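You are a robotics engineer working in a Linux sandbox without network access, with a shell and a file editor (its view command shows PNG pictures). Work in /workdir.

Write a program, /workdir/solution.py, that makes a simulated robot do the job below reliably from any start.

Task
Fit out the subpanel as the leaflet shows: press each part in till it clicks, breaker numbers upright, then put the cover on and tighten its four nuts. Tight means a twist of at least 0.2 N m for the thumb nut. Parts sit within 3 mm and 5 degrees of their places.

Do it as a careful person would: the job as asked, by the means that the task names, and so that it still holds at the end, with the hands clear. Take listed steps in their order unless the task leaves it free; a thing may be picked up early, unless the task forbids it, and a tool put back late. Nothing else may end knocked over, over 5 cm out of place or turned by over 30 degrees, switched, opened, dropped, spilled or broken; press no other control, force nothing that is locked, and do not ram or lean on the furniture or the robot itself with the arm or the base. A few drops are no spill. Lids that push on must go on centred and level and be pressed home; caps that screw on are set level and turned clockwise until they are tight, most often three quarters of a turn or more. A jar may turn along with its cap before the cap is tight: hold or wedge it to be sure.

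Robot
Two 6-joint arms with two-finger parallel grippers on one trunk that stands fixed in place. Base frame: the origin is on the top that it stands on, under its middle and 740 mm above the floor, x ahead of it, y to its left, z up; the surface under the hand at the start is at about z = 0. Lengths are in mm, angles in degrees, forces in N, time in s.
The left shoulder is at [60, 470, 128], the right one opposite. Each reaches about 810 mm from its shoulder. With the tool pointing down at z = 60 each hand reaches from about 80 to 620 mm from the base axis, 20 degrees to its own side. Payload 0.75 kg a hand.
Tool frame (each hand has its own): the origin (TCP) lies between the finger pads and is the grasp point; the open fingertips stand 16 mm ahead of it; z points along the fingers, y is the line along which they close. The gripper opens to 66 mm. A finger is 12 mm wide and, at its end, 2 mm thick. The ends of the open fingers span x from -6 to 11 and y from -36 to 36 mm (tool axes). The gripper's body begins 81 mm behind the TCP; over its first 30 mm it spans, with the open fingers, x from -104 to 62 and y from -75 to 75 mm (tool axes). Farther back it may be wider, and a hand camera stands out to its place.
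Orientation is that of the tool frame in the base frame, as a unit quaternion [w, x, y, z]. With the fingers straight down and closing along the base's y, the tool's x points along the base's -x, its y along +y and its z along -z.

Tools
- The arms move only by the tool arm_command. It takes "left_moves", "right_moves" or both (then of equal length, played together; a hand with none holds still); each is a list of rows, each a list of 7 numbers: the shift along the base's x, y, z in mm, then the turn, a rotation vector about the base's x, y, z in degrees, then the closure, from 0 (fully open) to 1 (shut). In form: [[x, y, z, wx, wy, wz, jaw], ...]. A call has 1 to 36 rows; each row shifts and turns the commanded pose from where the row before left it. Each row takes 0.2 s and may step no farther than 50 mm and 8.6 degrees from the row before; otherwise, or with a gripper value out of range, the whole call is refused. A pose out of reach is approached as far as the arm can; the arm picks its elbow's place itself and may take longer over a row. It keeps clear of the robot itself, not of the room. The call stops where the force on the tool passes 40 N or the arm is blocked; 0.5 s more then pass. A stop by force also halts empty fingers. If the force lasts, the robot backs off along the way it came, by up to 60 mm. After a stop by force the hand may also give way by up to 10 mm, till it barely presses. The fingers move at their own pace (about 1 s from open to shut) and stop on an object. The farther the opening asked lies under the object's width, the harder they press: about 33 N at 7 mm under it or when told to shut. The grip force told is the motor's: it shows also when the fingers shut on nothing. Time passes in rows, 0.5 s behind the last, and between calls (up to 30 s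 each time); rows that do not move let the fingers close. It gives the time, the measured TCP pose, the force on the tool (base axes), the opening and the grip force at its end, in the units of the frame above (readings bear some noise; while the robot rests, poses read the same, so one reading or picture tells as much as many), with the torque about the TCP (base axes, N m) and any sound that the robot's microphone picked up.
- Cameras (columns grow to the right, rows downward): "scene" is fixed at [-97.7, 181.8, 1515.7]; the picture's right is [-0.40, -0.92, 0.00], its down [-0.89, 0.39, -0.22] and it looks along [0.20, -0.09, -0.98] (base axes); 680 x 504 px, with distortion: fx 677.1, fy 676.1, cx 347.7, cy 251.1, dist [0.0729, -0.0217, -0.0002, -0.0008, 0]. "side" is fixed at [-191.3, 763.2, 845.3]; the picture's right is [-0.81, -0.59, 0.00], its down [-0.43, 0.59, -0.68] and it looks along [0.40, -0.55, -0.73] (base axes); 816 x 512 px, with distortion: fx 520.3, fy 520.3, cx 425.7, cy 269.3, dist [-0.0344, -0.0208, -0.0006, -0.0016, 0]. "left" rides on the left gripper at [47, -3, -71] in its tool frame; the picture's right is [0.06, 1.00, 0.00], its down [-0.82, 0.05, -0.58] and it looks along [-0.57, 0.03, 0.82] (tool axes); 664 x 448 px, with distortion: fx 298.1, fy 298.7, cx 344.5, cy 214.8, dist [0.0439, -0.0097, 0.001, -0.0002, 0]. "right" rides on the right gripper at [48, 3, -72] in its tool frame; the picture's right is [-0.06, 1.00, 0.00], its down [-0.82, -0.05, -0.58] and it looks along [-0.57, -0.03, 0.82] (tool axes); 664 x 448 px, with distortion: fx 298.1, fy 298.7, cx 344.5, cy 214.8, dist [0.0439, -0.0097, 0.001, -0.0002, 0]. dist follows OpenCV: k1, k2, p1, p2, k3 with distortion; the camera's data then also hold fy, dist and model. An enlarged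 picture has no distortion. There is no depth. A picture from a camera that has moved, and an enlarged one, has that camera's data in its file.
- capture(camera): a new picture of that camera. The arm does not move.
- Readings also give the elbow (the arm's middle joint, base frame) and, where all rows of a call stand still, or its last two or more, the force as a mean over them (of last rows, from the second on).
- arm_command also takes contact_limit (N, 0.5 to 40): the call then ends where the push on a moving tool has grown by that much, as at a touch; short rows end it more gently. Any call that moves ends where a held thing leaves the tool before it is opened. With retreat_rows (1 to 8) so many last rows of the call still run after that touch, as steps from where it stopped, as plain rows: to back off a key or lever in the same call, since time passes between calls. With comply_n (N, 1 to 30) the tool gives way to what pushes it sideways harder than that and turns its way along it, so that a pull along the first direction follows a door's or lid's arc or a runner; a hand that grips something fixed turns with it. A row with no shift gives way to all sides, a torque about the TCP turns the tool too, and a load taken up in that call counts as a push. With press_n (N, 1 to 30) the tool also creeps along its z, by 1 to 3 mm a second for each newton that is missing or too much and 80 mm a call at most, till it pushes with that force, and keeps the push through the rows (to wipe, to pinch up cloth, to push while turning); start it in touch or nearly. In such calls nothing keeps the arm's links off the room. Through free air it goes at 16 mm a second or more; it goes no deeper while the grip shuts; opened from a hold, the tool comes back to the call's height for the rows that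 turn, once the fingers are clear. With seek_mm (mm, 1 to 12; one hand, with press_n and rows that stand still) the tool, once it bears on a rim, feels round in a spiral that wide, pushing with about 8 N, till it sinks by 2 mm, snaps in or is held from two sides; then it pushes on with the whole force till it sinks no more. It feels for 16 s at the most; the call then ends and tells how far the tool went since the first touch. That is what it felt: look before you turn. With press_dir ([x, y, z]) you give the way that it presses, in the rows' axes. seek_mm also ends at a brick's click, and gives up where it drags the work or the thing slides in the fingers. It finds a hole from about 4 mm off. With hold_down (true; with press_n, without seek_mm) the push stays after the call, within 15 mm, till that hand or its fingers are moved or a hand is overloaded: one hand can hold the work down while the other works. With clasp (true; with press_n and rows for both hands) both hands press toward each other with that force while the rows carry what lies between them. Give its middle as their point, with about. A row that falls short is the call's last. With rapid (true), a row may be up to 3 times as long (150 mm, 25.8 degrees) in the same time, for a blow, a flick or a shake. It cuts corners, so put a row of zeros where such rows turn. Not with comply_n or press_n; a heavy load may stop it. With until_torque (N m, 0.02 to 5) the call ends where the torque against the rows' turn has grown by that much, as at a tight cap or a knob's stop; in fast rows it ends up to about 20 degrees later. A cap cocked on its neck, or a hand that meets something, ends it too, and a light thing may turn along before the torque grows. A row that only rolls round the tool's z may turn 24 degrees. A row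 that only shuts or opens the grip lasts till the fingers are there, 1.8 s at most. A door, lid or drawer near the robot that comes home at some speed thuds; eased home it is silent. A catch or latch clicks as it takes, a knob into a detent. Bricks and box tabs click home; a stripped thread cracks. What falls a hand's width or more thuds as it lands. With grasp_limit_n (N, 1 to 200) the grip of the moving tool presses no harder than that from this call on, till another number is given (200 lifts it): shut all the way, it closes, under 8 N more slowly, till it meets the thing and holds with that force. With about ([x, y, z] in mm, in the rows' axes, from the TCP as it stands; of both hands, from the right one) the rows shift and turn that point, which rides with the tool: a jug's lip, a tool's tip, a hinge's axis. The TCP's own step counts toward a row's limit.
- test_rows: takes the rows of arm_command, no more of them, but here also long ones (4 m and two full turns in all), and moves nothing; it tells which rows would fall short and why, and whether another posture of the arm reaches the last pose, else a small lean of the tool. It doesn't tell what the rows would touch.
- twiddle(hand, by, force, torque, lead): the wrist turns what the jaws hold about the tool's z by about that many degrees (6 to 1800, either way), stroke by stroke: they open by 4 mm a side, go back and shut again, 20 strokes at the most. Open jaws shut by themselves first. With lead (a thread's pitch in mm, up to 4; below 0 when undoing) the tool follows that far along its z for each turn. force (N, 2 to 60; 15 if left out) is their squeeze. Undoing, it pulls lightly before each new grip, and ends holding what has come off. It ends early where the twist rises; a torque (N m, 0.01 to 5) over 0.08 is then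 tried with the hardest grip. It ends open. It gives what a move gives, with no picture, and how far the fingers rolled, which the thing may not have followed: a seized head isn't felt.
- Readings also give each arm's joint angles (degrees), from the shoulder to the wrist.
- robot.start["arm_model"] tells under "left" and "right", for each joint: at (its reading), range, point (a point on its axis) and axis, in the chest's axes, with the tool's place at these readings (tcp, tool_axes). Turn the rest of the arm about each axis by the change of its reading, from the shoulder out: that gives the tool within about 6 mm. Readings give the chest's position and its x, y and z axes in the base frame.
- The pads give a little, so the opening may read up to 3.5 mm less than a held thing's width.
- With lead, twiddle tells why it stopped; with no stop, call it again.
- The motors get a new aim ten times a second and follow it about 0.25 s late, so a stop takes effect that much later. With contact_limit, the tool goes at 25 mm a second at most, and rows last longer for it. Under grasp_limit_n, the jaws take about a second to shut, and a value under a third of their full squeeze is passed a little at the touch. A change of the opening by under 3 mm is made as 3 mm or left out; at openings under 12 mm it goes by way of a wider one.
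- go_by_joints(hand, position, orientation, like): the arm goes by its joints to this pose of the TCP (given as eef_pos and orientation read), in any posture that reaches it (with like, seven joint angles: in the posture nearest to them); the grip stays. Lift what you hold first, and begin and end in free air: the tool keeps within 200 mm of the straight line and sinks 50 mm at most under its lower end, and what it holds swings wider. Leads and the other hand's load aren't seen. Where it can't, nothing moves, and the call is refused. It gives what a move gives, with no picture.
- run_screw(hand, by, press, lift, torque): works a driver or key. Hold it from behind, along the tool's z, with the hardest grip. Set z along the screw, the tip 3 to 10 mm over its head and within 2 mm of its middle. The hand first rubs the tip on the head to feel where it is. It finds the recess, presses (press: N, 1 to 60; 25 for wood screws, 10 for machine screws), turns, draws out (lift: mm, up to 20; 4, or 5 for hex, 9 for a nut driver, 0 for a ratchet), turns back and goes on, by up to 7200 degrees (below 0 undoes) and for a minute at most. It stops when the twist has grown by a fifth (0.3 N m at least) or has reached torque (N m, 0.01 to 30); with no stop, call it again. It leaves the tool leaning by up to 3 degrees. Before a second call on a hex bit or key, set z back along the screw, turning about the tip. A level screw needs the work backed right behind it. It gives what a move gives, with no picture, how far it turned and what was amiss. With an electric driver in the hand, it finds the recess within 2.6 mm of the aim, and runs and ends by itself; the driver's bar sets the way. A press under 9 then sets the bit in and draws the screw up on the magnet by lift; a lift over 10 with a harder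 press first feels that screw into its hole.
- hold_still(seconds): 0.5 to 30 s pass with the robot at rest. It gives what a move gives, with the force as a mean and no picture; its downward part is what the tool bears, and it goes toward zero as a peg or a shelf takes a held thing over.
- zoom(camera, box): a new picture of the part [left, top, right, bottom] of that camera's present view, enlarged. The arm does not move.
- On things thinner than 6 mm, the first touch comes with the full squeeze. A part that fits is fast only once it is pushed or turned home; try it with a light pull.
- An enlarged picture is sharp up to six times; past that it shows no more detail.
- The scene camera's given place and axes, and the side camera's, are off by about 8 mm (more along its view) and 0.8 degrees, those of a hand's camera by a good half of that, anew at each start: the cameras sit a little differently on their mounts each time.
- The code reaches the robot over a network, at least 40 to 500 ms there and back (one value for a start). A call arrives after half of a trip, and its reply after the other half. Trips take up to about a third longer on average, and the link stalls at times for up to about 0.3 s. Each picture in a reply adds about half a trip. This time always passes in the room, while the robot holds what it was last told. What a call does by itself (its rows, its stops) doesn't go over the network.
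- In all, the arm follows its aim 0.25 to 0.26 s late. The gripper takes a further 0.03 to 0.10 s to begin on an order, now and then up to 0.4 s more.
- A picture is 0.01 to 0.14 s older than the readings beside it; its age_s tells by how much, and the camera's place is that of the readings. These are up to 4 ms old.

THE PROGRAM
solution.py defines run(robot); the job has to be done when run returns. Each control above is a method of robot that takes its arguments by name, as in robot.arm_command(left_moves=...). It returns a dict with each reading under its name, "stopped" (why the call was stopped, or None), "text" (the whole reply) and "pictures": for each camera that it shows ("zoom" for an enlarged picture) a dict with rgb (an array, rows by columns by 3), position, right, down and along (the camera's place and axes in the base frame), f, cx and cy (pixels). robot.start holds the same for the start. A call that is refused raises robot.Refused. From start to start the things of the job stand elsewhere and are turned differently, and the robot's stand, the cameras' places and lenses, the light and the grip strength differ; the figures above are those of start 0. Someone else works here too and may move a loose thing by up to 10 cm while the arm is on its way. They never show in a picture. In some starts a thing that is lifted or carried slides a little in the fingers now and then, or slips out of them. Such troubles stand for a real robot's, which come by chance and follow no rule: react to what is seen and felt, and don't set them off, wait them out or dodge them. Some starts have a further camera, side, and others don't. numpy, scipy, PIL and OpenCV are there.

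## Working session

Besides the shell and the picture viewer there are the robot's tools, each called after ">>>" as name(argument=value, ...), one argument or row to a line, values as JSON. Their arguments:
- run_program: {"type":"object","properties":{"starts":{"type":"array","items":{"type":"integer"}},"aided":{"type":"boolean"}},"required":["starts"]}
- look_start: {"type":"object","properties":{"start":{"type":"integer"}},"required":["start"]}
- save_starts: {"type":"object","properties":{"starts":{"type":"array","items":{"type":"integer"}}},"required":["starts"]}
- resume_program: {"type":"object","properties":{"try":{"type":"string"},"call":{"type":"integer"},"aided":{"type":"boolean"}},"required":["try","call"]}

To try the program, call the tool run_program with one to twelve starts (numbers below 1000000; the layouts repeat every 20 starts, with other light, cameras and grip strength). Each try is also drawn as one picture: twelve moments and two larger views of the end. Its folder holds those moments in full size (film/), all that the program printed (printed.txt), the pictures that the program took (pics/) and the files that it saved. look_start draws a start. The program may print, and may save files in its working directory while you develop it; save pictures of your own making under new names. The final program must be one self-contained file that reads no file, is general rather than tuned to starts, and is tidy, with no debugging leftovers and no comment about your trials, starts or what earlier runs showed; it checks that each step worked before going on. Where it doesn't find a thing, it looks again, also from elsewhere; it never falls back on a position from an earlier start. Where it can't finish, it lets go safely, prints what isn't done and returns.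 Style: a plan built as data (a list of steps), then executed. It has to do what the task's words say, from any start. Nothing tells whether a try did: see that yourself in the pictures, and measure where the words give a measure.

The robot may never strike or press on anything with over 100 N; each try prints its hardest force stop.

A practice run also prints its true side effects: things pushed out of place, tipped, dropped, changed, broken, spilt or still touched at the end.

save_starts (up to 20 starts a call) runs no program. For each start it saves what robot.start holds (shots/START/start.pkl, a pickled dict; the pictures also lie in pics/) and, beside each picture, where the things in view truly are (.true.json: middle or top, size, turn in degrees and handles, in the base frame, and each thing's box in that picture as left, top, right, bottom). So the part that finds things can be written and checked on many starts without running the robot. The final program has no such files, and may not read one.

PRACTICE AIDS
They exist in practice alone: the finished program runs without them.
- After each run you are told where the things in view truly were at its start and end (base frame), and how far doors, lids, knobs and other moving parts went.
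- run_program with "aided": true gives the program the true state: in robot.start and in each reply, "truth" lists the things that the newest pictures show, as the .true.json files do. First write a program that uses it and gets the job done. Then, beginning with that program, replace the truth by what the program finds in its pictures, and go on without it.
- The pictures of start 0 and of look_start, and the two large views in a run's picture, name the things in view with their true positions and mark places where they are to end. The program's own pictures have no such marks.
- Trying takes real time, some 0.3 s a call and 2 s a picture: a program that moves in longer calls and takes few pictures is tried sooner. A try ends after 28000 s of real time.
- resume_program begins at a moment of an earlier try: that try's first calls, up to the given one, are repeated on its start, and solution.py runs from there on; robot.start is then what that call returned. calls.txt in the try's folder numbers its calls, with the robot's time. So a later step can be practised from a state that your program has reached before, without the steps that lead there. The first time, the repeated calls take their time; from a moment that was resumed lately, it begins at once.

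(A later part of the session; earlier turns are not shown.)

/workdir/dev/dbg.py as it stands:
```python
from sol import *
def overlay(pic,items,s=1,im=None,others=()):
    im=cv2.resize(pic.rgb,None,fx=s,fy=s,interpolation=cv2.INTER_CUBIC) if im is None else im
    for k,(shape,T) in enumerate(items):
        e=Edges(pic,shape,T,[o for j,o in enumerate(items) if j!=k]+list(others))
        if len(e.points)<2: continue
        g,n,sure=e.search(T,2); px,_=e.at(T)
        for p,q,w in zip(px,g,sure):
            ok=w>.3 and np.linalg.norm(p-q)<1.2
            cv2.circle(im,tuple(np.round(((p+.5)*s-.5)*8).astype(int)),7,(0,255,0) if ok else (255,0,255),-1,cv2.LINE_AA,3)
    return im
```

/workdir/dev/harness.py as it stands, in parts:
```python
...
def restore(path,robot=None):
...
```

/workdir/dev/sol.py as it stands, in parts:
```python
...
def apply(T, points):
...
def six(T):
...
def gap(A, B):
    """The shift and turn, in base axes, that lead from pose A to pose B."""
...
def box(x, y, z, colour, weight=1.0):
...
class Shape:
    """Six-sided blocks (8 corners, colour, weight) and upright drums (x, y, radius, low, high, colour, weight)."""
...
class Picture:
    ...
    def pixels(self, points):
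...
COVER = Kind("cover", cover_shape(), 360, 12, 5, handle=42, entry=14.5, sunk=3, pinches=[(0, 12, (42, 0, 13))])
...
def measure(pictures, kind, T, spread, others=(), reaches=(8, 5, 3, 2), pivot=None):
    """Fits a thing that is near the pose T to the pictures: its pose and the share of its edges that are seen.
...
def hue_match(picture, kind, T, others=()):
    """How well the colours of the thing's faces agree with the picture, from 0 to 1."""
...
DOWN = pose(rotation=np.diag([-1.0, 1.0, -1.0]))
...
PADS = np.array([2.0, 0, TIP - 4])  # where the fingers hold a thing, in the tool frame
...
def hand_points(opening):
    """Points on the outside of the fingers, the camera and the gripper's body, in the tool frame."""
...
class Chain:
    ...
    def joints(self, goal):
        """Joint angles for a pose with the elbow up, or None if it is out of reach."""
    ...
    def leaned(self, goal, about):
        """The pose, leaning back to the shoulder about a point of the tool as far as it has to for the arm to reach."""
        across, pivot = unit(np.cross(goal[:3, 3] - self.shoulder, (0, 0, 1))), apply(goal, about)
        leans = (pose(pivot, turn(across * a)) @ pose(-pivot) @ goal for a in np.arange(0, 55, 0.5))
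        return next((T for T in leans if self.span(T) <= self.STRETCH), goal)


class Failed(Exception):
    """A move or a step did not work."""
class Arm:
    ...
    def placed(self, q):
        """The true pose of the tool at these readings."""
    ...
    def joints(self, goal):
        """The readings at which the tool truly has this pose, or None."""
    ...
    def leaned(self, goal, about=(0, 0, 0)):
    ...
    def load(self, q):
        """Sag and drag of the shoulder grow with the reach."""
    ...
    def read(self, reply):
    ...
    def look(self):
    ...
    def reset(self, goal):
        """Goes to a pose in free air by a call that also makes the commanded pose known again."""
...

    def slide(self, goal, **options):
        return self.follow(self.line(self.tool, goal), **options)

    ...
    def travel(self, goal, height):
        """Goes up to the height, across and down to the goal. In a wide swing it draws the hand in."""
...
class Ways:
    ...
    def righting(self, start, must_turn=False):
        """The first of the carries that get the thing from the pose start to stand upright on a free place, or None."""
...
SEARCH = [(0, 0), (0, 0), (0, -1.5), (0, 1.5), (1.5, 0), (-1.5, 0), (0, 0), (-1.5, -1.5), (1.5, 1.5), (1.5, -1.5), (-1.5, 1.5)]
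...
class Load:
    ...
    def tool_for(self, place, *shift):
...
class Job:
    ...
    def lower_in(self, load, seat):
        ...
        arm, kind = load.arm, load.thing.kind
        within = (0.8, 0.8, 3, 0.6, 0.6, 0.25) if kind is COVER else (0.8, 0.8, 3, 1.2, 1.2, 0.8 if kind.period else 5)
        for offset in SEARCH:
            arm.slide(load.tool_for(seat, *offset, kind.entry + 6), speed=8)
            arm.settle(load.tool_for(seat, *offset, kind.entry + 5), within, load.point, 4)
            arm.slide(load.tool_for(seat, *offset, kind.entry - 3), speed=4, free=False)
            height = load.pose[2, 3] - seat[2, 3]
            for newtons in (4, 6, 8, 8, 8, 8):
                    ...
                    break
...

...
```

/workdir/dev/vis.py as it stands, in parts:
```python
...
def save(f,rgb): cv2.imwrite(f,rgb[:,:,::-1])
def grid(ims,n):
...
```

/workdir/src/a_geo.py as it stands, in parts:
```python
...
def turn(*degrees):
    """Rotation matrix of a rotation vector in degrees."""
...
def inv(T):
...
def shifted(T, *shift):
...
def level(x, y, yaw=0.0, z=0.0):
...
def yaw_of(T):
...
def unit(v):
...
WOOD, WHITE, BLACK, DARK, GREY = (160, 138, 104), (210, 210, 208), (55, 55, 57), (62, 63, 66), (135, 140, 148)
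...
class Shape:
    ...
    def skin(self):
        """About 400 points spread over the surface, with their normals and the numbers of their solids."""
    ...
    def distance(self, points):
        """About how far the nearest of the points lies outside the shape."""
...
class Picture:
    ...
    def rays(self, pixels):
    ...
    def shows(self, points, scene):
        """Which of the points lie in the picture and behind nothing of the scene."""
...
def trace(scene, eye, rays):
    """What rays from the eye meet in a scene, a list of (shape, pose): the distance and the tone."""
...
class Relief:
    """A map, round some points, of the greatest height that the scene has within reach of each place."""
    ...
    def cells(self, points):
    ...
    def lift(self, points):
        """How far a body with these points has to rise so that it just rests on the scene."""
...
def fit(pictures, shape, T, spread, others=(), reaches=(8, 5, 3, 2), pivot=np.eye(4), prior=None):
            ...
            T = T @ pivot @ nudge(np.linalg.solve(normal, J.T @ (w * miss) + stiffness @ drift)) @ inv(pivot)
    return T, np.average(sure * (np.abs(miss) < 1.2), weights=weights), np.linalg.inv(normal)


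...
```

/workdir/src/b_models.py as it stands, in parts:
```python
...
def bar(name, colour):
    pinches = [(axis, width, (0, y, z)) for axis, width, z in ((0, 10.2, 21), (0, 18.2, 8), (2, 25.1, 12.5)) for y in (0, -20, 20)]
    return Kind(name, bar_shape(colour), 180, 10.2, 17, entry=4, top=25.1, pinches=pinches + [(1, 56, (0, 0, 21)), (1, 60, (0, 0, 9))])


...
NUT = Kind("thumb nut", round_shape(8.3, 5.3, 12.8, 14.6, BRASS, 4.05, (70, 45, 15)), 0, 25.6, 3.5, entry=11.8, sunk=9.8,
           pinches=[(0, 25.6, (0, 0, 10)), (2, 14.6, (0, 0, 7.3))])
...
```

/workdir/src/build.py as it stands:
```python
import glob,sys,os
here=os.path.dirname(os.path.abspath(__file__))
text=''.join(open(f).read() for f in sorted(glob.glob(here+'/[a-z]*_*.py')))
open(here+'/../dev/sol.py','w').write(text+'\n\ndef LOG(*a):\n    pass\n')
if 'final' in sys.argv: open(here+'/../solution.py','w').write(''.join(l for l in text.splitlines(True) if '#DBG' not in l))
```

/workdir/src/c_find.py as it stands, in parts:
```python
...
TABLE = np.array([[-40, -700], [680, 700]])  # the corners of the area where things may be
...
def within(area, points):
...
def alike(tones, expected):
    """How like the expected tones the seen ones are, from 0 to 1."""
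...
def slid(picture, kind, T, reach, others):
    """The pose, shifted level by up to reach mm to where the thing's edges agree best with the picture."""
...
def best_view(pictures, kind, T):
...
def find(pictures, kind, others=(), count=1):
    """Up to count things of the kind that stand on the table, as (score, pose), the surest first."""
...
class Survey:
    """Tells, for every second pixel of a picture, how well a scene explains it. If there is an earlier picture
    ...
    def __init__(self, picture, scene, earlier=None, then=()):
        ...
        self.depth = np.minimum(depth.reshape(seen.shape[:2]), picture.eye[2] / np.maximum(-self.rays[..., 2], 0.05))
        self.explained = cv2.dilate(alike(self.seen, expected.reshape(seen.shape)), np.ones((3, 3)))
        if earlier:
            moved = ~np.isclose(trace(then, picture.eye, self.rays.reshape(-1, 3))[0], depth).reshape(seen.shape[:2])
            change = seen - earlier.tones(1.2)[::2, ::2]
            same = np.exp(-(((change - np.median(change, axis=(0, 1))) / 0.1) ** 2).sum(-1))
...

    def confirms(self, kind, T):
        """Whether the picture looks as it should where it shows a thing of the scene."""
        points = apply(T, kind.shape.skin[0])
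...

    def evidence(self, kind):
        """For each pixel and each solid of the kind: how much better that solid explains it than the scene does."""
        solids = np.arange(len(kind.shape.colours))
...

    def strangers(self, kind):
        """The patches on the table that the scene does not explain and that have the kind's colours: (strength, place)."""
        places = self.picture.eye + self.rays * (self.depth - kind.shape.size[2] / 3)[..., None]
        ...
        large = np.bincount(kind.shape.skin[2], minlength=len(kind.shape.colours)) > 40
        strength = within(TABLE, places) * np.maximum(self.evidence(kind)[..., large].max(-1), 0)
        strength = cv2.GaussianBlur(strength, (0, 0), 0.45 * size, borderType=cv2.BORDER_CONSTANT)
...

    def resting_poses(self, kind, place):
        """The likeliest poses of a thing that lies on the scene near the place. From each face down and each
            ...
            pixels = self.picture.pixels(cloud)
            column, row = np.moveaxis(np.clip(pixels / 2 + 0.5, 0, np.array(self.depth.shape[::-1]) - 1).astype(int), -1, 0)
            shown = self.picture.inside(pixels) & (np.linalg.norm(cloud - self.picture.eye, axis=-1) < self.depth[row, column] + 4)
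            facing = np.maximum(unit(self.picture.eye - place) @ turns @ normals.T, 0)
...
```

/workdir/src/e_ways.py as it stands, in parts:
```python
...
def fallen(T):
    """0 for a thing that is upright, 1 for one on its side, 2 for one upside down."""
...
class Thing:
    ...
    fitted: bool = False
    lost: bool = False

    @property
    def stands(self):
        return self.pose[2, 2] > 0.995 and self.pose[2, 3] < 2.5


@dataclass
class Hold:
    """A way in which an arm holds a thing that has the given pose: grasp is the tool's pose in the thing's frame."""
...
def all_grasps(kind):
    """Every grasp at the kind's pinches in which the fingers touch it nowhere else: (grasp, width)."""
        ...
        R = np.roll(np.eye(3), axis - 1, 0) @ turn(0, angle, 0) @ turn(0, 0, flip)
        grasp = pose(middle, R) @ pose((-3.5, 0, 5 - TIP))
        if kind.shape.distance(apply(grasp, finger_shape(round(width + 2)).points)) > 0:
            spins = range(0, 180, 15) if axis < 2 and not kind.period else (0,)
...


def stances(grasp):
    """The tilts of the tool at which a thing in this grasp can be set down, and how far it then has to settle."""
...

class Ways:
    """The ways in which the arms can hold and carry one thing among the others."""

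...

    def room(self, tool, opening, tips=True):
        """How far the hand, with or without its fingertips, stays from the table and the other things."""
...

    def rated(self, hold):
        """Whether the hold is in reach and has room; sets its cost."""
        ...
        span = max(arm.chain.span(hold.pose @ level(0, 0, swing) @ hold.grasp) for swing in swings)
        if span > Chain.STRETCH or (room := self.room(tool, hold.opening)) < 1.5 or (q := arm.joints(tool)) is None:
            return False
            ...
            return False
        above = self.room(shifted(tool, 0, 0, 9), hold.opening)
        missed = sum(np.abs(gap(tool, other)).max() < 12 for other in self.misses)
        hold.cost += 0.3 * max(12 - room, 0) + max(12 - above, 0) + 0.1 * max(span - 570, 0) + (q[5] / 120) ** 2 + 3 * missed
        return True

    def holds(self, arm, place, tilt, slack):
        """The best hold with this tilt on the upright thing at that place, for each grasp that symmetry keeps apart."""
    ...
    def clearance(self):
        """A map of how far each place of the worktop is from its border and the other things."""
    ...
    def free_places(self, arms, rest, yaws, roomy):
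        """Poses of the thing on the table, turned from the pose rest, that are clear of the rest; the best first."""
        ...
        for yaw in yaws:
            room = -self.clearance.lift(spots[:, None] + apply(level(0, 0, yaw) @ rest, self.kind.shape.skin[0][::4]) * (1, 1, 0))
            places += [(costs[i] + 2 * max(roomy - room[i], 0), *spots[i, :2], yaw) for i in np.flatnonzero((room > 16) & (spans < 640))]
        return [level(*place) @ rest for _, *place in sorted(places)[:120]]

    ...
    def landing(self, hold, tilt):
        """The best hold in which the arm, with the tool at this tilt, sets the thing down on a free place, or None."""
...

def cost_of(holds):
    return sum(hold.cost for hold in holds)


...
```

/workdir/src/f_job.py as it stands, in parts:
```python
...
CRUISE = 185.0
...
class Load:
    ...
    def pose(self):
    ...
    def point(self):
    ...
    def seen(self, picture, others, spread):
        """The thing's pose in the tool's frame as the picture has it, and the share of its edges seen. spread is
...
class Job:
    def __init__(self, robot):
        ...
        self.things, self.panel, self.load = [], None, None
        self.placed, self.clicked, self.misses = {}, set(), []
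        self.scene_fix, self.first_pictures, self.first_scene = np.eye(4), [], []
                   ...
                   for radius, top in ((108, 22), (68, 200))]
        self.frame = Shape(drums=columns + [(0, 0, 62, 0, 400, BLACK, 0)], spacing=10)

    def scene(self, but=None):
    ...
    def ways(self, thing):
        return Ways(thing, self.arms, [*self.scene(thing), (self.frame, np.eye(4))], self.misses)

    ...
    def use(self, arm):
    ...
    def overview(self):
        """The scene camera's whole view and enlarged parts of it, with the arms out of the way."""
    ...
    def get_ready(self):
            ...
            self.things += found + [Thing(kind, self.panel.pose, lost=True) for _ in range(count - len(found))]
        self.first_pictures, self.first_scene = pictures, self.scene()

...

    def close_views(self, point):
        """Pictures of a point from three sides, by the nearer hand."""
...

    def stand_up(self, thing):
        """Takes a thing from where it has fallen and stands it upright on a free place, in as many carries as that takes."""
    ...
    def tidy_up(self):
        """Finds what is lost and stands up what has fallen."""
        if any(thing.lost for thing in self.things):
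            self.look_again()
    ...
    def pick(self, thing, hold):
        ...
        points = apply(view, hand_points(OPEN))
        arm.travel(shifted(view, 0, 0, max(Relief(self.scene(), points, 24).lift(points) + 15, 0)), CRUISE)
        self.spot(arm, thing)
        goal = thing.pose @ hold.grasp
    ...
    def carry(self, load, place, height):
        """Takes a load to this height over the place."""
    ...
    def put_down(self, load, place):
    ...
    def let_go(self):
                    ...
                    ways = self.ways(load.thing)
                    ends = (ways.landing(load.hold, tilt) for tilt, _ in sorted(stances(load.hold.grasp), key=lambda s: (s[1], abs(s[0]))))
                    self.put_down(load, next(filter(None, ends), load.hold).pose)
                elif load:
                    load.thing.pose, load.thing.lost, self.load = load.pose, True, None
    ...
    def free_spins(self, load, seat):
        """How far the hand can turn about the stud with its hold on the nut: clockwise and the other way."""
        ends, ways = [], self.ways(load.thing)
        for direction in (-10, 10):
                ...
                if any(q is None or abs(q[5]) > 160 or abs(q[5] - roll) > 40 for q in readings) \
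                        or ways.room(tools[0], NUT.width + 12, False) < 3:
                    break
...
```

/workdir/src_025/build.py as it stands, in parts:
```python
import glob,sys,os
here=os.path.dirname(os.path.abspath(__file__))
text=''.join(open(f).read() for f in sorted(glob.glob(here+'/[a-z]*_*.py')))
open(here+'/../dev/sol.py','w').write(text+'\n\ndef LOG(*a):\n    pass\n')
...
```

```bash
cd /workdir && python - <<'E'
import sys; sys.path.insert(0,'dev')
from harness import *
from sol import *
import dbg,vis
ims=[]
for f in ('027_start13/insp_236','027_start13/insp_304','027_start13/insp_339'):
    kind,guesses,others,pics,T,ok=restore(f'runs/{f}.pkl')
    for p in pics:
        u=p.pixels(apply(T,kind.shape.centre)).astype(int); r=65
        im=dbg.overlay(p,[(kind.shape,T)],3,others=others); im=cv2.copyMakeBorder(im,300,300,300,300,0)
        ims.append(im[300+3*(u[1]-r):300+3*(u[1]+r),300+3*(u[0]-r):300+3*(u[0]+r)])
vis.save('/tmp/a.png',vis.grid(ims,4))
E
```

```text
(no output)
```

View /tmp/a.png

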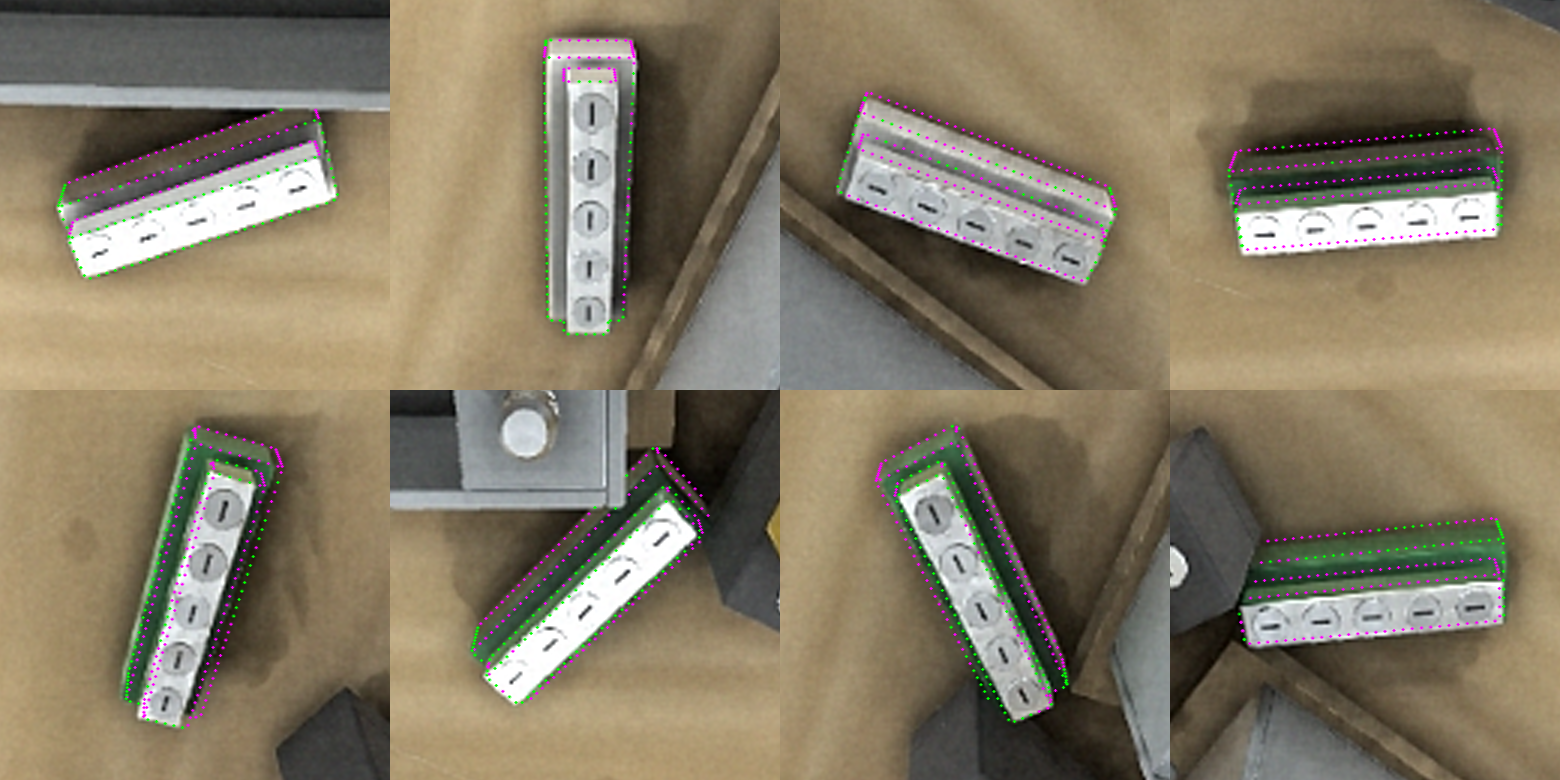

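```bash
cd /workdir && cat > /tmp/t.py <<'E'
import sys; sys.path.insert(0,'dev')
from harness import *
from sol import *
import glob
def variant(kind,mix,w=1.0):
    k=copy(kind); base=kind.shape.colours[0]
    k.shape=Shape([box((-9.1, 9.1), (-30, 30), (0, 15), tuple(base),w),box((-5.1, 5.1), (-28, 28), (15, 25.1), TIN)], spacing=2.0)
    g=k.shape.glaring
    k.shape.colours=k.shape.colours.copy(); k.shape.colours[1]=mix*base+(1-mix)*np.array(TIN); g.colours=k.shape.colours
    return k
for f in ('027_start13/insp_236','027_start13/insp_304','027_start13/insp_339'):
    kind,guesses,others,pics,T,ok=restore(f'runs/{f}.pkl')
    for mix in (0,0.5,0.8,1):
        k=variant(kind,mix)
        U,s=measure(pics,k,T,(6,6,6,10,10,10),others,(18,12,8,5,3,2))
        each=[measure([p],k,T,(8,8,.7,.3,.3,8),others,(18,12,8,5,3,2)) for p in pics]
        print(f[-3:],mix,round(s,2),gap(T,U),'each',[(round(float(e[1]),2),gap(T,e[0])[:2].round(1).tolist()) for e in each],np.array([hue_match(p,k,U,others) for p in pics]))
E
python /tmp/t.py
```

```text
236 0 0.6 [-0.    0.04  0.97 -0.86  1.49  0.01] each [(0.53, [0.1, 0.2]), (0.71, [0.5, 0.4]), (0.44, [-1.9, -0.7])] [0.73 0.92 0.91]
236 0.5 0.61 [-0.    0.02  0.97 -0.86  1.5   0.01] each [(0.54, [0.1, 0.2]), (0.71, [0.5, 0.4]), (0.43, [-1.9, -0.7])] [0.74 0.92 0.92]
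236 0.8 0.61 [-0.    0.04  0.97 -0.83  1.49  0.02] each [(0.54, [0.1, 0.2]), (0.71, [0.5, 0.4]), (0.43, [-1.9, -0.6])] [0.74 0.92 0.92]
236 1 0.61 [-0.    0.04  0.96 -0.84  1.48  0.02] each [(0.55, [0.1, 0.2]), (0.72, [0.5, 0.4]), (0.43, [-1.9, -0.7])] [0.93 0.99 0.99]
304 0 0.69 [ 0.01  0.02  0.29 -0.05 -3.83 -0.01] each [(0.58, [-1.9, 0.4]), (0.63, [-1.3, -0.1])] [0.51 0.7 ]
304 0.5 0.67 [ 0.02  0.05  0.23 -0.03 -3.87 -0.  ] each [(0.52, [-1.8, 0.4]), (0.63, [-1.3, -0.1])] [0.6  0.75]
304 0.8 0.65 [ 0.03  0.2   0.27  0.01 -3.84 -0.06] each [(0.53, [-1.8, 0.3]), (0.58, [-1.3, -0.1])] [0.66 0.78]
304 1 0.66 [ 0.03  0.19  0.29  0.02 -3.83 -0.09] each [(0.53, [-1.8, 0.3]), (0.54, [-1.3, 2.2])] [0.98 0.99]
339 0 0.6 [-0.02 -0.01  1.15 -1.61  0.99 -0.  ] each [(0.59, [-0.3, 0.7]), (0.57, [0.6, 0.2]), (0.69, [0.7, 1.1])] [0.65 0.63 0.81]
339 0.5 0.58 [-0.07 -0.04  1.12 -1.69  1.1  -0.04] each [(0.57, [-0.1, 0.7]), (0.49, [0.6, 0.2]), (0.66, [0.7, 1.1])] [0.7  0.7  0.85]
339 0.8 0.58 [-0.3  -0.13  1.11 -2.03  1.5  -0.04] each [(0.59, [-0.1, 0.8]), (0.45, [0.6, 0.2]), (0.61, [0.7, 1.0])] [0.75 0.75 0.87]
339 1 0.59 [-0.38 -0.16  1.08 -2.17  1.6  -0.04] each [(0.59, [-0.1, 0.8]), (0.44, [0.6, 0.2]), (0.61, [0.7, 1.0])] [0.96 0.98 0.97]
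```

```bash
cd /workdir && python - <<'E'
import re
def sub(f,a,b,n=1):
    s=open(f).read(); assert s.count(a)>=1,(f,a); assert n!=1 or s.count(a)==1,(f,a,s.count(a)); open(f,'w').write(s.replace(a,b))
# geo: per-view geometric mean
sub('src/a_geo.py','''    return T, np.average(sure * (np.abs(miss) < 1.2), weights=weights), np.linalg.inv(normal)
''','''    hits = np.split(sure * (np.abs(miss) < 1.2), np.cumsum([len(edges.weights) for edges in views])[:-1])
    shares = [np.average(hit, weights=edges.weights) + 1e-3 for hit, edges in zip(hits, views)]
    return T, np.exp(np.average(np.log(shares), weights=[len(hit) ** 0.5 for hit in hits])), np.linalg.inv(normal)
''')
# models
sub('src/b_models.py','180, 10.2, 17, entry=4','180, 10.2, 18, entry=4')
# find
sub('src/c_find.py','''        self.explained = cv2.dilate(alike(self.seen, expected.reshape(seen.shape)), np.ones((3, 3)))
''','''        self.explained = cv2.dilate(alike(self.seen, expected.reshape(seen.shape)), np.ones((3, 3)))
        high = (picture.eye[2] + self.rays[..., 2] * self.depth > 140).astype(np.uint8)
        self.open = cv2.dilate(high, np.ones((9, 9) if picture.hand else (3, 3))) == 0
''')
sub('src/c_find.py','strength = within(TABLE, places) * np.maximum','strength = self.open * within(TABLE, places) * np.maximum')
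sub('src/c_find.py','''    def strangers(self, kind):
''','''    def supports(self, kind, T):
        """The mean evidence over what the picture would show of a thing that is not in the scene."""
        points, normals, solids = apply(T, kind.shape.skin[0]), kind.shape.skin[1] @ T[:3, :3].T, kind.shape.skin[2]
        facing = np.maximum((normals * unit(self.picture.eye - points)).sum(1), 0) * self.picture.shows(points, [(kind.shape, T), *self.scene])
        return facing @ self.evidence(kind)[*self.cells(self.picture.pixels(points)), solids] / max(facing.sum(), 1)

    def strangers(self, kind):
''')
sub('src/c_find.py','''    def confirms(self, kind, T):
''','''    def cells(self, pixels):
        return np.moveaxis(np.clip(pixels[..., ::-1] / 2 + 0.5, 0, np.array(self.depth.shape) - 1).astype(int), -1, 0)

    def confirms(self, kind, T):
''')
sub('src/c_find.py','''            column, row = np.moveaxis(np.clip(pixels / 2 + 0.5, 0, np.array(self.depth.shape[::-1]) - 1).astype(int), -1, 0)
''','''            row, column = self.cells(pixels)
''')
sub('src/c_find.py','''    def evidence(self, kind):
''','''    @lru_cache(4)
    def evidence(self, kind):
''')
# ways
sub('src/e_ways.py','return self.pose[2, 2] > 0.995 and self.pose[2, 3] < 2.5','return self.pose[2, 2] > 0.988 and self.pose[2, 3] < 3')
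sub('src/e_ways.py','''        grasp = pose(middle, R) @ pose((-3.5, 0, 5 - TIP))
''','''        depth = 5 if kind.period or axis < 2 else kind.shape.size[0] / 2 - 3.5  # the tips reach past a bore
        grasp = pose(middle, R) @ pose((-3.5, 0, depth - TIP))
''')
# job
sub('src/f_job.py','self.placed, self.clicked, self.misses = {}, set(), []','self.placed, self.misses = {}, []')
sub('src/f_job.py','''        self.frame = Shape(drums=columns + [(0, 0, 62, 0, 400, BLACK, 0)], spacing=10)
''','''        mast = np.array([(x - 0.34 * (z - 110), y, z) for z in (110, 600) for y in (-38, 38) for x in (-38, 38)])
        self.frame = [(Shape([(mast, BLACK, 0)], columns + [(0, 0, 54, 0, 58, GREY, 0), (0, 0, 45, 0, 135, BLACK, 0)], 10), np.eye(4))]
''')
sub('src/f_job.py','Ways(thing, self.arms, [*self.scene(thing), (self.frame, np.eye(4))], self.misses)','Ways(thing, self.arms, self.scene(thing) + self.frame, self.misses)')
s=open('src/f_job.py').read()
a=s.index('    def close_views'); b=s.index('    def stand_up')
s=s[:a]+'''    def close_views(self, point, others, most=3):
        """Pictures of a point among these other things, from different sides, by the nearer hand."""
        arm, views = min(self.arms, key=lambda arm: np.linalg.norm(arm.chain.shoulder - point)), {}
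        ahead, back = np.degrees(np.arctan2(*(point - arm.chain.shoulder)[1::-1])), np.array([-25, 0, max(105, 135 - point[2])])
        for yaw, lean in product(range(-120, 121, 30), ((0, 0), (0, 20), (0, -20), (20, 0), (-20, 0))):
            view = arm.leaned(level(*point[:2], ahead + yaw, point[2]) @ DOWN @ pose(rotation=turn(*lean, 0)) @ pose(-back), back)
            view = shifted(view, 0, 0, max(120 - view[2, 3], 0))
            eye = (view @ arm.mount)[:3, 3]
            if yaw not in views and trace(others, eye, unit(point - eye)[None])[0] > np.linalg.norm(point - eye) - 8 \\
                    and arm.joints(view) is not None and room(view, OPEN, others) > 12:
                views[yaw] = view
        self.use(arm)
        arm.jaw, views, pictures = OPEN, list(views.values()), []
        for i in np.linspace(0, len(views) - 1, min(most, len(views))).round().astype(int):
            arm.travel(views[i], 0 if pictures else CRUISE)
            pictures.append(arm.look())
        return pictures

    def inspect(self, thing, guesses):
        """Looks closely whether a thing has about one of these poses, which are at one place; if so, notes its pose."""
        kind, others, trials = thing.kind, self.scene(thing) + self.frame, []
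        pictures = self.close_views(apply(guesses[0], kind.shape.centre), others)
        surveys = [Survey(picture, others) for picture in pictures]
        for T in guesses if pictures else ():
            T = slid(pictures[len(pictures) // 2], kind, T, 12, others)
            T, score = measure(pictures, kind, T, (6, 6, 6, 10, 10, 10), others, (18, 12, 8, 5, 3, 2))
            if all(np.linalg.norm(apply(T, kind.shape.centre) - apply(U, shape.centre)) > 12 or shape is not kind.shape for shape, U in others):
                score *= np.mean([hue_match(picture, kind, T, others) for picture in pictures]) ** 0.5
                trials.append((score + 0.5 * min(np.mean([survey.supports(kind, T) for survey in surveys]), 0.3), T))
        LOG("inspect", kind.name, len(pictures), [(round(float(s), 2), fallen(T)) for s, T in trials])  #DBG
        score, T = max(trials, key=lambda trial: trial[0], default=(0, None))
        thing.lost = score < 0.45
        if not thing.lost:
            thing.pose = T
            thing.pose = level(*apply(T, (0, 0, kind.grip))[:2], yaw_of(T)) if thing.stands else T
            LOG("found", apply(T, kind.shape.centre), T[:3, 2], T[:3, 0], thing.stands)  #DBG
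        return not thing.lost

    def leads(self, thing, pictures):
        """Where a lost thing may be, the likeliest first; each lead is a list of poses at one place."""
        def strange(surveys, most):
            patches = sorted(((*patch, survey) for survey in surveys for patch in survey.strangers(kind)), key=lambda p: -p[0])
            fresh = (patch for patch in patches if all(np.linalg.norm(patch[1] - other) > kind.shape.radius for other in tried))
            for strength, place, survey in islice(fresh, most):
                tried.append(place)
                LOG("lead", kind.name, strength, place)  #DBG
                yield survey.resting_poses(kind, place)

        kind, scene, tried = thing.kind, self.scene() + self.frame, []
        yield from strange([Survey(picture, scene, earlier, self.first_scene)
                            for picture, earlier in zip(pictures[1:], self.first_pictures[1:])], 3)
        yield [thing.pose]
        yield from ([T, T @ level(0, 0, 180)] for score, T in find(pictures, kind, self.scene(), 2) if score > 0.1)
        spots = np.mgrid[60:600:165, -560:600:160, 80:81].reshape(3, -1).T
        for spot in sorted(spots, key=lambda spot: np.linalg.norm(spot - thing.pose[:3, 3])):
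            yield from strange([Survey(picture, scene) for picture in self.close_views(spot, scene, 2)], 1)

    def look_again(self):
        """Checks that the loose things are where they were, and searches for those that are not."""
        pictures = self.overview()
        surveys = {picture: Survey(picture, self.scene() + self.frame, earlier, self.first_scene)
                   for picture, earlier in zip(pictures, self.first_pictures)}
        for thing in self.things:
            if not thing.fitted and not thing.lost:
                thing.lost = not surveys[best_view(pictures, thing.kind, thing.pose)].confirms(thing.kind, thing.pose)
        lost = [thing for thing in self.things if thing.sought]
        LOG("lost", [thing.kind.name for thing in lost])  #DBG
        for thing in sorted(lost, key=lambda thing: -thing.kind.shape.radius):
            thing.searches += not any(self.inspect(thing, guesses) for guesses in self.leads(thing, pictures))

'''+s[b:]
open('src/f_job.py','w').write(s)
sub('src/f_job.py','self.first_pictures, self.first_scene = pictures, self.scene()','self.first_pictures, self.first_scene = pictures, self.scene() + self.frame')
sub('src/f_job.py','if any(thing.lost for thing in self.things):','if any(thing.sought for thing in self.things):')
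sub('src/e_ways.py','''    lost: bool = False

''','''    lost: bool = False
    searches: int = 0  # that did not find it

    @property
    def sought(self):
        return self.lost and self.searches < 2

''')
s=open('src/e_ways.py').read()
a=s.index('    def room(self'); b=s.index('    def rated(self')
s=s[:a]+s[b:]
s=s.replace('''class Ways:
''','''def room(tool, opening, others, tips=True):
    """How far the hand, with or without its fingertips, stays from the table and the other things."""
    points = hand_points(round(opening))
    points = apply(tool, points if tips else points[points[:, 2] < 5])
    near = [(shape, T) for shape, T in others if np.linalg.norm(points - apply(T, shape.centre), axis=1).min() < shape.radius + 15]
    return min([points[:, 2].min() + 6, *(shape.distance(apply(inv(T), points)) for shape, T in near)])


class Ways:
''')
s=s.replace("(room := self.room(tool, hold.opening)) < 1.5","(spare := room(tool, hold.opening, self.others)) < 1.5").replace("above = self.room(shifted(tool, 0, 0, 9), hold.opening)","above = room(shifted(tool, 0, 0, 9), hold.opening, self.others)").replace("0.3 * max(12 - room, 0)","0.3 * max(12 - spare, 0)")
s=s.replace('''            room = -self.clearance.lift(''','''            spare = -self.clearance.lift(''').replace("max(roomy - room[i], 0)","max(roomy - spare[i], 0)").replace("(room > 16)","(spare > 16)")
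open('src/e_ways.py','w').write(s)
sub('src/f_job.py','ends, ways = [], self.ways(load.thing)','ends, others = [], self.scene(load.thing) + self.frame')
sub('src/f_job.py','ways.room(tools[0], NUT.width + 12, False) < 3','room(tools[0], NUT.width + 12, others, False) < 3')
sub('src/f_job.py','''        arm.travel(shifted(view, 0, 0, max(Relief(self.scene(), points, 24).lift(points) + 15, 0)), CRUISE)
''','''        view = shifted(view, 0, 0, max(Relief(self.scene(), points, 24).lift(points) + 15, 0))
        arm.travel(shifted(view, 0, 0, 15), CRUISE)
        arm.reset(view)
''')
E
grep -n "room" src/*.py
```

```text
src/e_ways.py:78:def room(tool, opening, others, tips=True):
src/e_ways.py:93:        """Whether the hold is in reach and has room; sets its cost."""
src/e_ways.py:97:        if span > Chain.STRETCH or (spare := room(tool, hold.opening, self.others)) < 1.5 or (q := arm.joints(tool)) is None:
src/e_ways.py:101:        above = room(shifted(tool, 0, 0, 9), hold.opening, self.others)
src/e_ways.py:130:    def free_places(self, arms, rest, yaws, roomy):
src/e_ways.py:138:            places += [(costs[i] + 2 * max(roomy - spare[i], 0), *spots[i, :2], yaw) for i in np.flatnonzero((spare > 16) & (spans < 640))]
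src/f_job.py:162:                    and arm.joints(view) is not None and room(view, OPEN, others) > 12:
src/f_job.py:478:                        or room(tools[0], NUT.width + 12, others, False) < 3:
```

```bash
cd /workdir && grep -n "leaned\|needed" src/*.py | cut -c1-190
```

```text
src/d_arm.py:84:    def leaned(self, goal, about):
src/d_arm.py:124:    def leaned(self, goal, about=(0, 0, 0)):
src/d_arm.py:125:        return self.base @ self.chain.leaned(inv(self.base) @ goal, about)
src/d_arm.py:129:        return self.chain.solve(inv(self.base) @ self.leaned(goal), q + self.offsets) - self.offsets
src/d_arm.py:181:        q = self.needed(self.leaned(goal))
src/d_arm.py:244:        return [self.needed(self.leaned(T)) for T in poses]
src/d_arm.py:246:    def needed(self, goal):
src/d_arm.py:267:        first, last = path[-1] if path else self.q, self.needed(self.leaned(above))
src/d_arm.py:280:        here, last = self.tool, self.needed(self.leaned(goal))
src/e_ways.py:99:        if tool[2, 2] > -0.9 and arm.joints(arm.leaned(shifted(tool, 0, 0, 140))) is None:
src/f_job.py:130:                arm.travel(arm.leaned(self.panel.pose @ place @ DOWN), 0)
src/f_job.py:158:            view = arm.leaned(level(*point[:2], ahead + yaw, point[2]) @ DOWN @ pose(rotation=turn(*lean, 0)) @ pose(-back), back)
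src/f_job.py:269:        view = arm.leaned(hold.tool @ pose((0, 0, -back)))
src/f_job.py:473:            spin, roll = 0, load.arm.needed(seat @ load.hold.grasp)[5]
src/f_job.py:487:        path = [load.arm.needed(seat @ level(0, 0, start + s * (end - start), height - s * sink) @ load.hold.grasp)
```

```bash
cd /workdir && cat > dev/ed.py <<'E'
def sub(f,a,b,n=1):
    f='/workdir/src/'+f
    s=open(f).read(); assert s.count(a)>=1,(f,a); assert n!=1 or s.count(a)==1,(f,a,s.count(a)); open(f,'w').write(s.replace(a,b))
def between(f,a,b,text):
    f='/workdir/src/'+f
    s=open(f).read(); i=s.index(a); j=s.index(b,i+1) if b else len(s); open(f,'w').write(s[:i]+text+s[j:])
E
python - <<'E'
import sys; sys.path.insert(0,'dev')
from ed import *
sub('d_arm.py','def leaned(self, goal, about):','def leaned(self, goal, about, least):')
sub('d_arm.py','for a in np.arange(0, 55, 0.5))','for a in np.arange(least, 55, 0.5))')
sub('d_arm.py','''    def leaned(self, goal, about=(0, 0, 0)):
        return self.base @ self.chain.leaned(inv(self.base) @ goal, about)
''','''    def leaned(self, goal, about=(0, 0, 0), least=0):
        return self.base @ self.chain.leaned(inv(self.base) @ goal, about, least)

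    def needed(self, goal):
        """The readings for a pose, which leans and rolls if the arm gets there no other way."""
        for least, roll in product(range(0, 50, 4), (0, 8, -8)):
            if (q := self.joints(self.leaned(goal @ level(0, 0, roll), least=least))) is not None:
                return q
        raise Failed(f"the {self.side} arm can't reach {goal[:3, 3].round()}")
''')
between('d_arm.py','''    def needed(self, goal):
        q = self.joints(goal)''','    def slide(','')
sub('d_arm.py','self.needed(self.leaned(goal))','self.needed(goal)',2)
sub('d_arm.py','self.needed(self.leaned(T))','self.needed(T)')
sub('d_arm.py','self.needed(self.leaned(above))','self.needed(above)')
sub('f_job.py','''        for offset in SEARCH:
''','''        for offset in SEARCH:
            tool = load.tool_for(seat)
            if np.abs(gap(tool, arm.placed(arm.needed(tool)))).max() > 2.5 or room(tool, kind.width + 2, self.scene(load.thing)) < -1:
                raise Failed(f"the {kind.name} has slid too far in the fingers")
''')
E
python src/build.py; cat > /tmp/t.py <<'E'
import sys; sys.path.insert(0,'dev')
from harness import *
from sol import *
import glob
job,_=restore('runs/027_start14/ck_78.pkl')
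J=Job.__new__(Job)
class R: start=pickle.load(open('shots/14/start.pkl','rb'))
job.frame=Job(R).frame
for t in job.things: t.searches=0
th=[t for t in job.things if t.lost][0]
for a in job.arms:
    a.travel=lambda *x,**k: print('  view',six(x[0]).round()); a.look=lambda: None
for c in ((25,103,16),(131,75,16),(111,-94,12),(75,0,16),(20,-75,16),(-20,100,16)):
    t=time.time(); print(c); job.close_views(np.array(c,float),job.scene(th)+job.frame); print('  t',round(time.time()-t,1))
    res=[]
    for yaw in range(0,360,60):
        th.pose=pose(c,turn(0,0,yaw)@turn(90,0,0))@pose(-th.kind.shape.centre); t=time.time()
        h=job.ways(th).righting(th.pose); res.append((yaw,h and (fallen(h[1].pose),h[0].width,h[1].pose[:2,3].round().tolist()),round(time.time()-t,1)))
    print('  ',res)
E
python /tmp/t.py
```

```text
(25, 103, 16)
  view [ 69. 122. 128. 153. -49.  -9.]
  view [ 31. 167. 120. 122. 111. -22.]
  view [  41.  110.  136.   34. -157.    6.]
  t 0.2
   [(0, (1, 32, [115.0, 112.0]), 4.0), (60, (1, 32, [94.0, 106.0]), 3.1), (120, (0, 32, [103.0, 101.0]), 1.6), (180, (0, 32, [116.0, 88.0]), 1.5), (240, (0, 32, [116.0, 100.0]), 1.5), (300, (1, 32, [127.0, 124.0]), 5.3)]
(131, 75, 16)
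  view [ 155.   67.  135. -177.   31.   -0.]
  view [127. 100. 135. 115. 138.   0.]
  view [112.  59. 135. -62. 169.  -0.]
  t 0.1
   [(0, None, 8.1), (60, (1, 32, [127.0, 112.0]), 2.5), (120, None, 7.7), (180, (1, 22, [116.0, 41.0]), 2.6), (240, (0, 32, [116.0, 88.0]), 1.5), (300, (1, 32, [126.0, 94.0]), 5.6)]
(111, -94, 12)
  view [330. 500. 280.   0. 180.   0.]
  view [ 91. -79. 135.  58. 170.   0.]
  view [ 108. -119.  135.  118. -136.    0.]
  view [134. -85. 135. 177.  35.   0.]
  t 0.1
   [(0, None, 5.9), (60, (1, 22, [126.0, 82.0]), 3.6), (120, (1, 32, [105.0, 76.0]), 5.6), (180, (1, 32, [126.0, 82.0]), 3.4), (240, (1, 22, [94.0, 70.0]), 3.3), (300, (1, 32, [115.0, 88.0]), 4.4)]
(75, 0, 16)
  view [330. 500. 280.   0. 180.   0.]
  view [  90.   -9.  136.  -44. -154.   -8.]
  view [ 115.  -26.  128.  115. -118.  -21.]
  view [132.  30. 120. 167.  42. -30.]
  t 0.2
   [(0, (1, 22, [94.0, 70.0]), 2.4), (60, (0, 32, [116.0, 30.0]), 1.9), (120, (0, 32, [116.0, 18.0]), 1.6), (180, (1, 22, [104.0, -31.0]), 4.4), (240, None, 8.0), (300, (1, 32, [127.0, 124.0]), 6.9)]
(20, -75, 16)
  view [330. 500. 280.   0. 180.   0.]
  view [  -1. -118.  128.    9. -176.  -31.]
  view [  58. -127.  120. -150.   77.   27.]
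  view [  64.  -93.  128. -153.  -49.    9.]
  t 0.2
   [(0, (1, 32, [116.0, -33.0]), 6.8), (60, (1, 32, [106.0, -74.0]), 4.2), (120, None, 0.4), (180, (1, 32, [116.0, -67.0]), 2.2), (240, None, 4.5), (300, (1, 32, [93.0, -68.0]), 3.6)]
(-20, 100, 16)
  view [ 26. 113. 128. 150. -58. -10.]
  view [ -6. 163. 120. 129. 104. -23.]
  view [-56. 131. 128. -27. 172. -30.]
  t 0.2
   [(0, (1, 32, [127.0, 124.0]), 2.3), (60, (1, 32, [94.0, 106.0]), 4.8), (120, (0, 32, [116.0, 100.0]), 1.3), (180, (0, 32, [116.0, 88.0]), 1.2), (240, (0, 32, [116.0, 100.0]), 1.3), (300, (1, 22, [116.0, 65.0]), 6.0)]
```

```bash
cd /workdir && python - <<'E'
import sys; sys.path.insert(0,'dev')
from ed import *
between('e_ways.py','    def free_places(','\n\ndef cost_of','''    def free_places(self, arms, rest, yaws, roomy, apart):
        """Poses of the thing on the table, turned from the pose rest, that are clear of the rest; the best first."""
        spots = np.mgrid[80:520:12, -500:580:12, 0:1].reshape(3, -1).T
        spans = np.max([np.linalg.norm((spots - arm.chain.shoulder)[:, :2], axis=1) for arm in arms], 0)
        spots, spans, places = spots[spans < 640], spans[spans < 640], []
        for yaw in yaws:
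            spare = -self.clearance.lift(spots[:, None] + apply(level(0, 0, yaw) @ rest, self.kind.shape.skin[0][::4]) * (1, 1, 0))
            costs = np.abs(spans - 400).clip(50) + 0.15 * np.linalg.norm(spots - self.thing.pose[:3, 3], axis=1)
            costs = np.where(spare > 16, costs + 2 * np.maximum(roomy - spare, 0), np.inf)
            for _ in range(max(24 // len(yaws), 5)):
                best = costs.argmin()
                places += [(costs[best], *spots[best, :2], yaw)] if np.isfinite(costs[best]) else []
                costs[np.linalg.norm(spots - spots[best], axis=1) < apart] = np.inf
        return [level(*place) @ rest for _, *place in sorted(places)]

    def relay(self, tilt, finishers, goal):
        """A carry to a place on the table from which one of the finishers (arm, tilt) takes the thing to the goal."""
        starts = [(min(hold.cost for hold in holds.values()), arm, signed) for arm in self.arms for signed in {tilt, -tilt}
                  if (holds := self.holds(arm, self.thing.pose, signed, 16))]
        for (_, arm, signed), (last, last_tilt) in product(sorted(starts, key=lambda start: start[0]), finishers):
            places = self.free_places((arm, last), np.eye(4), range(0, 360, 45) if self.kind.period else (0,), 50, 20)
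            pairs = ((cost_of(pair) + cost_of(rest), pair) for place in places
                     if (pair := self.carry(arm, self.thing.pose, place, signed)) and (rest := self.carry(last, place, goal, last_tilt)))
            if pairs := list(islice(pairs, 4)):
                return min(pairs, key=lambda choice: choice[0])[1]
        return None

    def landings(self, hold, tilt):
        """The holds in which the arm, with the tool at this tilt, sets the thing down on a free place; the best first."""
        shape, held = self.kind.shape, DOWN @ pose(rotation=turn(0, tilt, 0)) @ inv(hold.grasp)
        rest = shifted(held, *-apply(held, shape.centre)[:2], -apply(held, shape.points)[:, 2].min())
        if apply(rest @ hold.grasp, hand_points(round(hold.opening)))[:, 2].min() < 2:
            return []
        places = self.free_places([hold.arm], rest, range(0, 360, 30), 50 if self.kind is COVER else 110, 70)
        ends = [Hold(hold.arm, place, hold.grasp, hold.width, hold.slack, 0.04 * rank) for rank, place in enumerate(places)]
        return sorted(filter(self.rated, ends), key=lambda end: end.cost + abs(end.arm.joints(end.tool)[3]) / 20)

    def righting(self, start, must_turn=False):
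        """The first of the carries that get the thing from the pose start to stand upright on a free place, or None."""
        plans = []
        for (grasp, width), arm in product(all_grasps(self.kind), self.arms):
            hold, tool = Hold(arm, start, grasp, width, 12), start @ grasp
            lean = np.degrees(np.arccos(np.clip(-tool[2, 2], -1, 1)))
            if lean < 53 and abs(tool[2, 1]) < 0.72:
                lever = np.linalg.norm(apply(grasp, PADS) - self.kind.shape.centre)
                hold.cost = (lean / 40) ** 2 + 8 * tool[2, 1] ** 2 + lever / 40 + max(width - 52, 0) / 4
                turns = [((tilt / 40) ** 2 + settle / 8 + 6 * left, tilt, left) for tilt, settle in stances(grasp)
                         if (left := fallen(DOWN @ pose(rotation=turn(0, tilt, 0)) @ inv(grasp))) <= fallen(start) - must_turn]
                if turns and self.rated(hold):
                    plans += [(hold.cost + cost, hold, tilt, left) for cost, tilt, left in turns]
        pairs = ((hold, end, left) for _, hold, tilt, left in sorted(plans, key=lambda plan: plan[0])[:60]
                 for end in self.landings(hold, tilt)[:3 if must_turn else 14])
        return next(((hold, end) for hold, end, left in islice(pairs, 4 if must_turn else 40)
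                     if not left or self.righting(end.pose, True)), None)
''')
sub('f_job.py','''                    ends = (ways.landing(load.hold, tilt) for tilt, _ in sorted(stances(load.hold.grasp), key=lambda s: (s[1], abs(s[0]))))
                    self.put_down(load, next(filter(None, ends), load.hold).pose)
''','''                    tilts = sorted(stances(load.hold.grasp), key=lambda stance: (stance[1], abs(stance[0])))
                    self.put_down(load, next((end for tilt, _ in tilts for end in ways.landings(load.hold, tilt)), load.hold).pose)
''')
E
python src/build.py; sed -i 's/t=time.time(); print(c); job.close_views.*/print(c)/' /tmp/t.py; python /tmp/t.py; cat dev/t_route.py
```

```text
(25, 103, 16)
   [(0, (1, 32, [474.0, 310.0]), 2.9), (60, (1, 32, [94.0, 118.0]), 3.1), (120, (0, 32, [465.0, 305.0]), 1.6), (180, (0, 32, [464.0, 304.0]), 1.8), (240, (0, 32, [464.0, 304.0]), 1.6), (300, (1, 32, [475.0, 304.0]), 2.2)]
(131, 75, 16)
   [(0, (1, 22, [127.0, 160.0]), 2.9), (60, (1, 32, [453.0, 460.0]), 2.5), (120, (1, 32, [381.0, -428.0]), 2.2), (180, (1, 22, [116.0, 53.0]), 2.4), (240, (0, 32, [464.0, 304.0]), 1.7), (300, (1, 32, [415.0, -428.0]), 2.3)]
(111, -94, 12)
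   [(0, (1, 32, [403.0, -428.0]), 2.2), (60, (1, 22, [392.0, -417.0]), 2.1), (120, (1, 32, [382.0, -434.0]), 2.1), (180, (1, 32, [382.0, -434.0]), 2.3), (240, (1, 22, [398.0, -438.0]), 2.1), (300, (1, 32, [415.0, -428.0]), 2.1)]
(75, 0, 16)
   [(0, (1, 22, [410.0, -418.0]), 2.3), (60, (0, 32, [393.0, -428.0]), 1.6), (120, (0, 32, [465.0, 305.0]), 1.6), (180, (1, 22, [398.0, -438.0]), 2.4), (240, (1, 32, [475.0, 304.0]), 2.5), (300, (1, 32, [475.0, 304.0]), 2.4)]
(20, -75, 16)
   [(0, (0, 32, [393.0, -428.0]), 1.4), (60, (0, 32, [462.0, -440.0]), 1.4), (120, None, 0.5), (180, (1, 32, [403.0, -428.0]), 2.2), (240, (1, 22, [392.0, -417.0]), 2.1), (300, (0, 32, [462.0, -440.0]), 1.2)]
(-20, 100, 16)
   [(0, (1, 32, [475.0, 304.0]), 2.0), (60, (1, 32, [506.0, 458.0]), 2.2), (120, (0, 32, [464.0, 304.0]), 1.4), (180, (0, 32, [464.0, 304.0]), 1.5), (240, (0, 32, [464.0, 304.0]), 1.4), (300, (0, 32, [498.0, 448.0]), 1.4)]
from harness import *
from sol import *
import time
SEATS=[(BUSHING,level(x,y,0,5)) for x,y in HOLES]+[(NEUTRAL_BAR,level(76.2,86.1,0,14)),(GROUND_BAR,level(76.2,-86.1,0,14))]+[(LUG_COVER,level(x,y,0,14)) for x,y in LUGS]+[(DOUBLE_BREAKER,level(-5,79.5,0,19.5))]+[(k,level(-5,(1.5-i)*26.5,0,19.5)) for i,k in enumerate([RED_BREAKER,BLUE_BREAKER,YELLOW_BREAKER,RED_BREAKER,RED_BREAKER,BLUE_BREAKER])]+[(COVER,level(0,0,0,67.5))]+[(NUT,level(x,y,0,69.5)) for x,y in STUDS]
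if __name__=='__main__':
  for f in sys.argv[1:]:
    job,_=restore(f)
    for kind,S in SEATS:
        th=[t for t in job.things if t.kind is kind and not t.fitted][0]; goal=job.panel.pose@S; t0=time.time(); line=kind.name
        for k in range(3):
            arm,a,b,fin=job.route(th,goal)
            line+=f' | {arm.side} tilt {np.degrees(np.arccos(-a.tool[2,2])):.0f} cost {a.cost:.1f} {b.cost:.1f} yaw {yaw_of(a.tool@DOWN):.0f}>{yaw_of(b.tool@DOWN):.0f} to {b.pose[:2,3].round()}'
            th.pose=b.pose
            if fin: th.fitted=True; break
        print(line,round(time.time()-t0,1))
```

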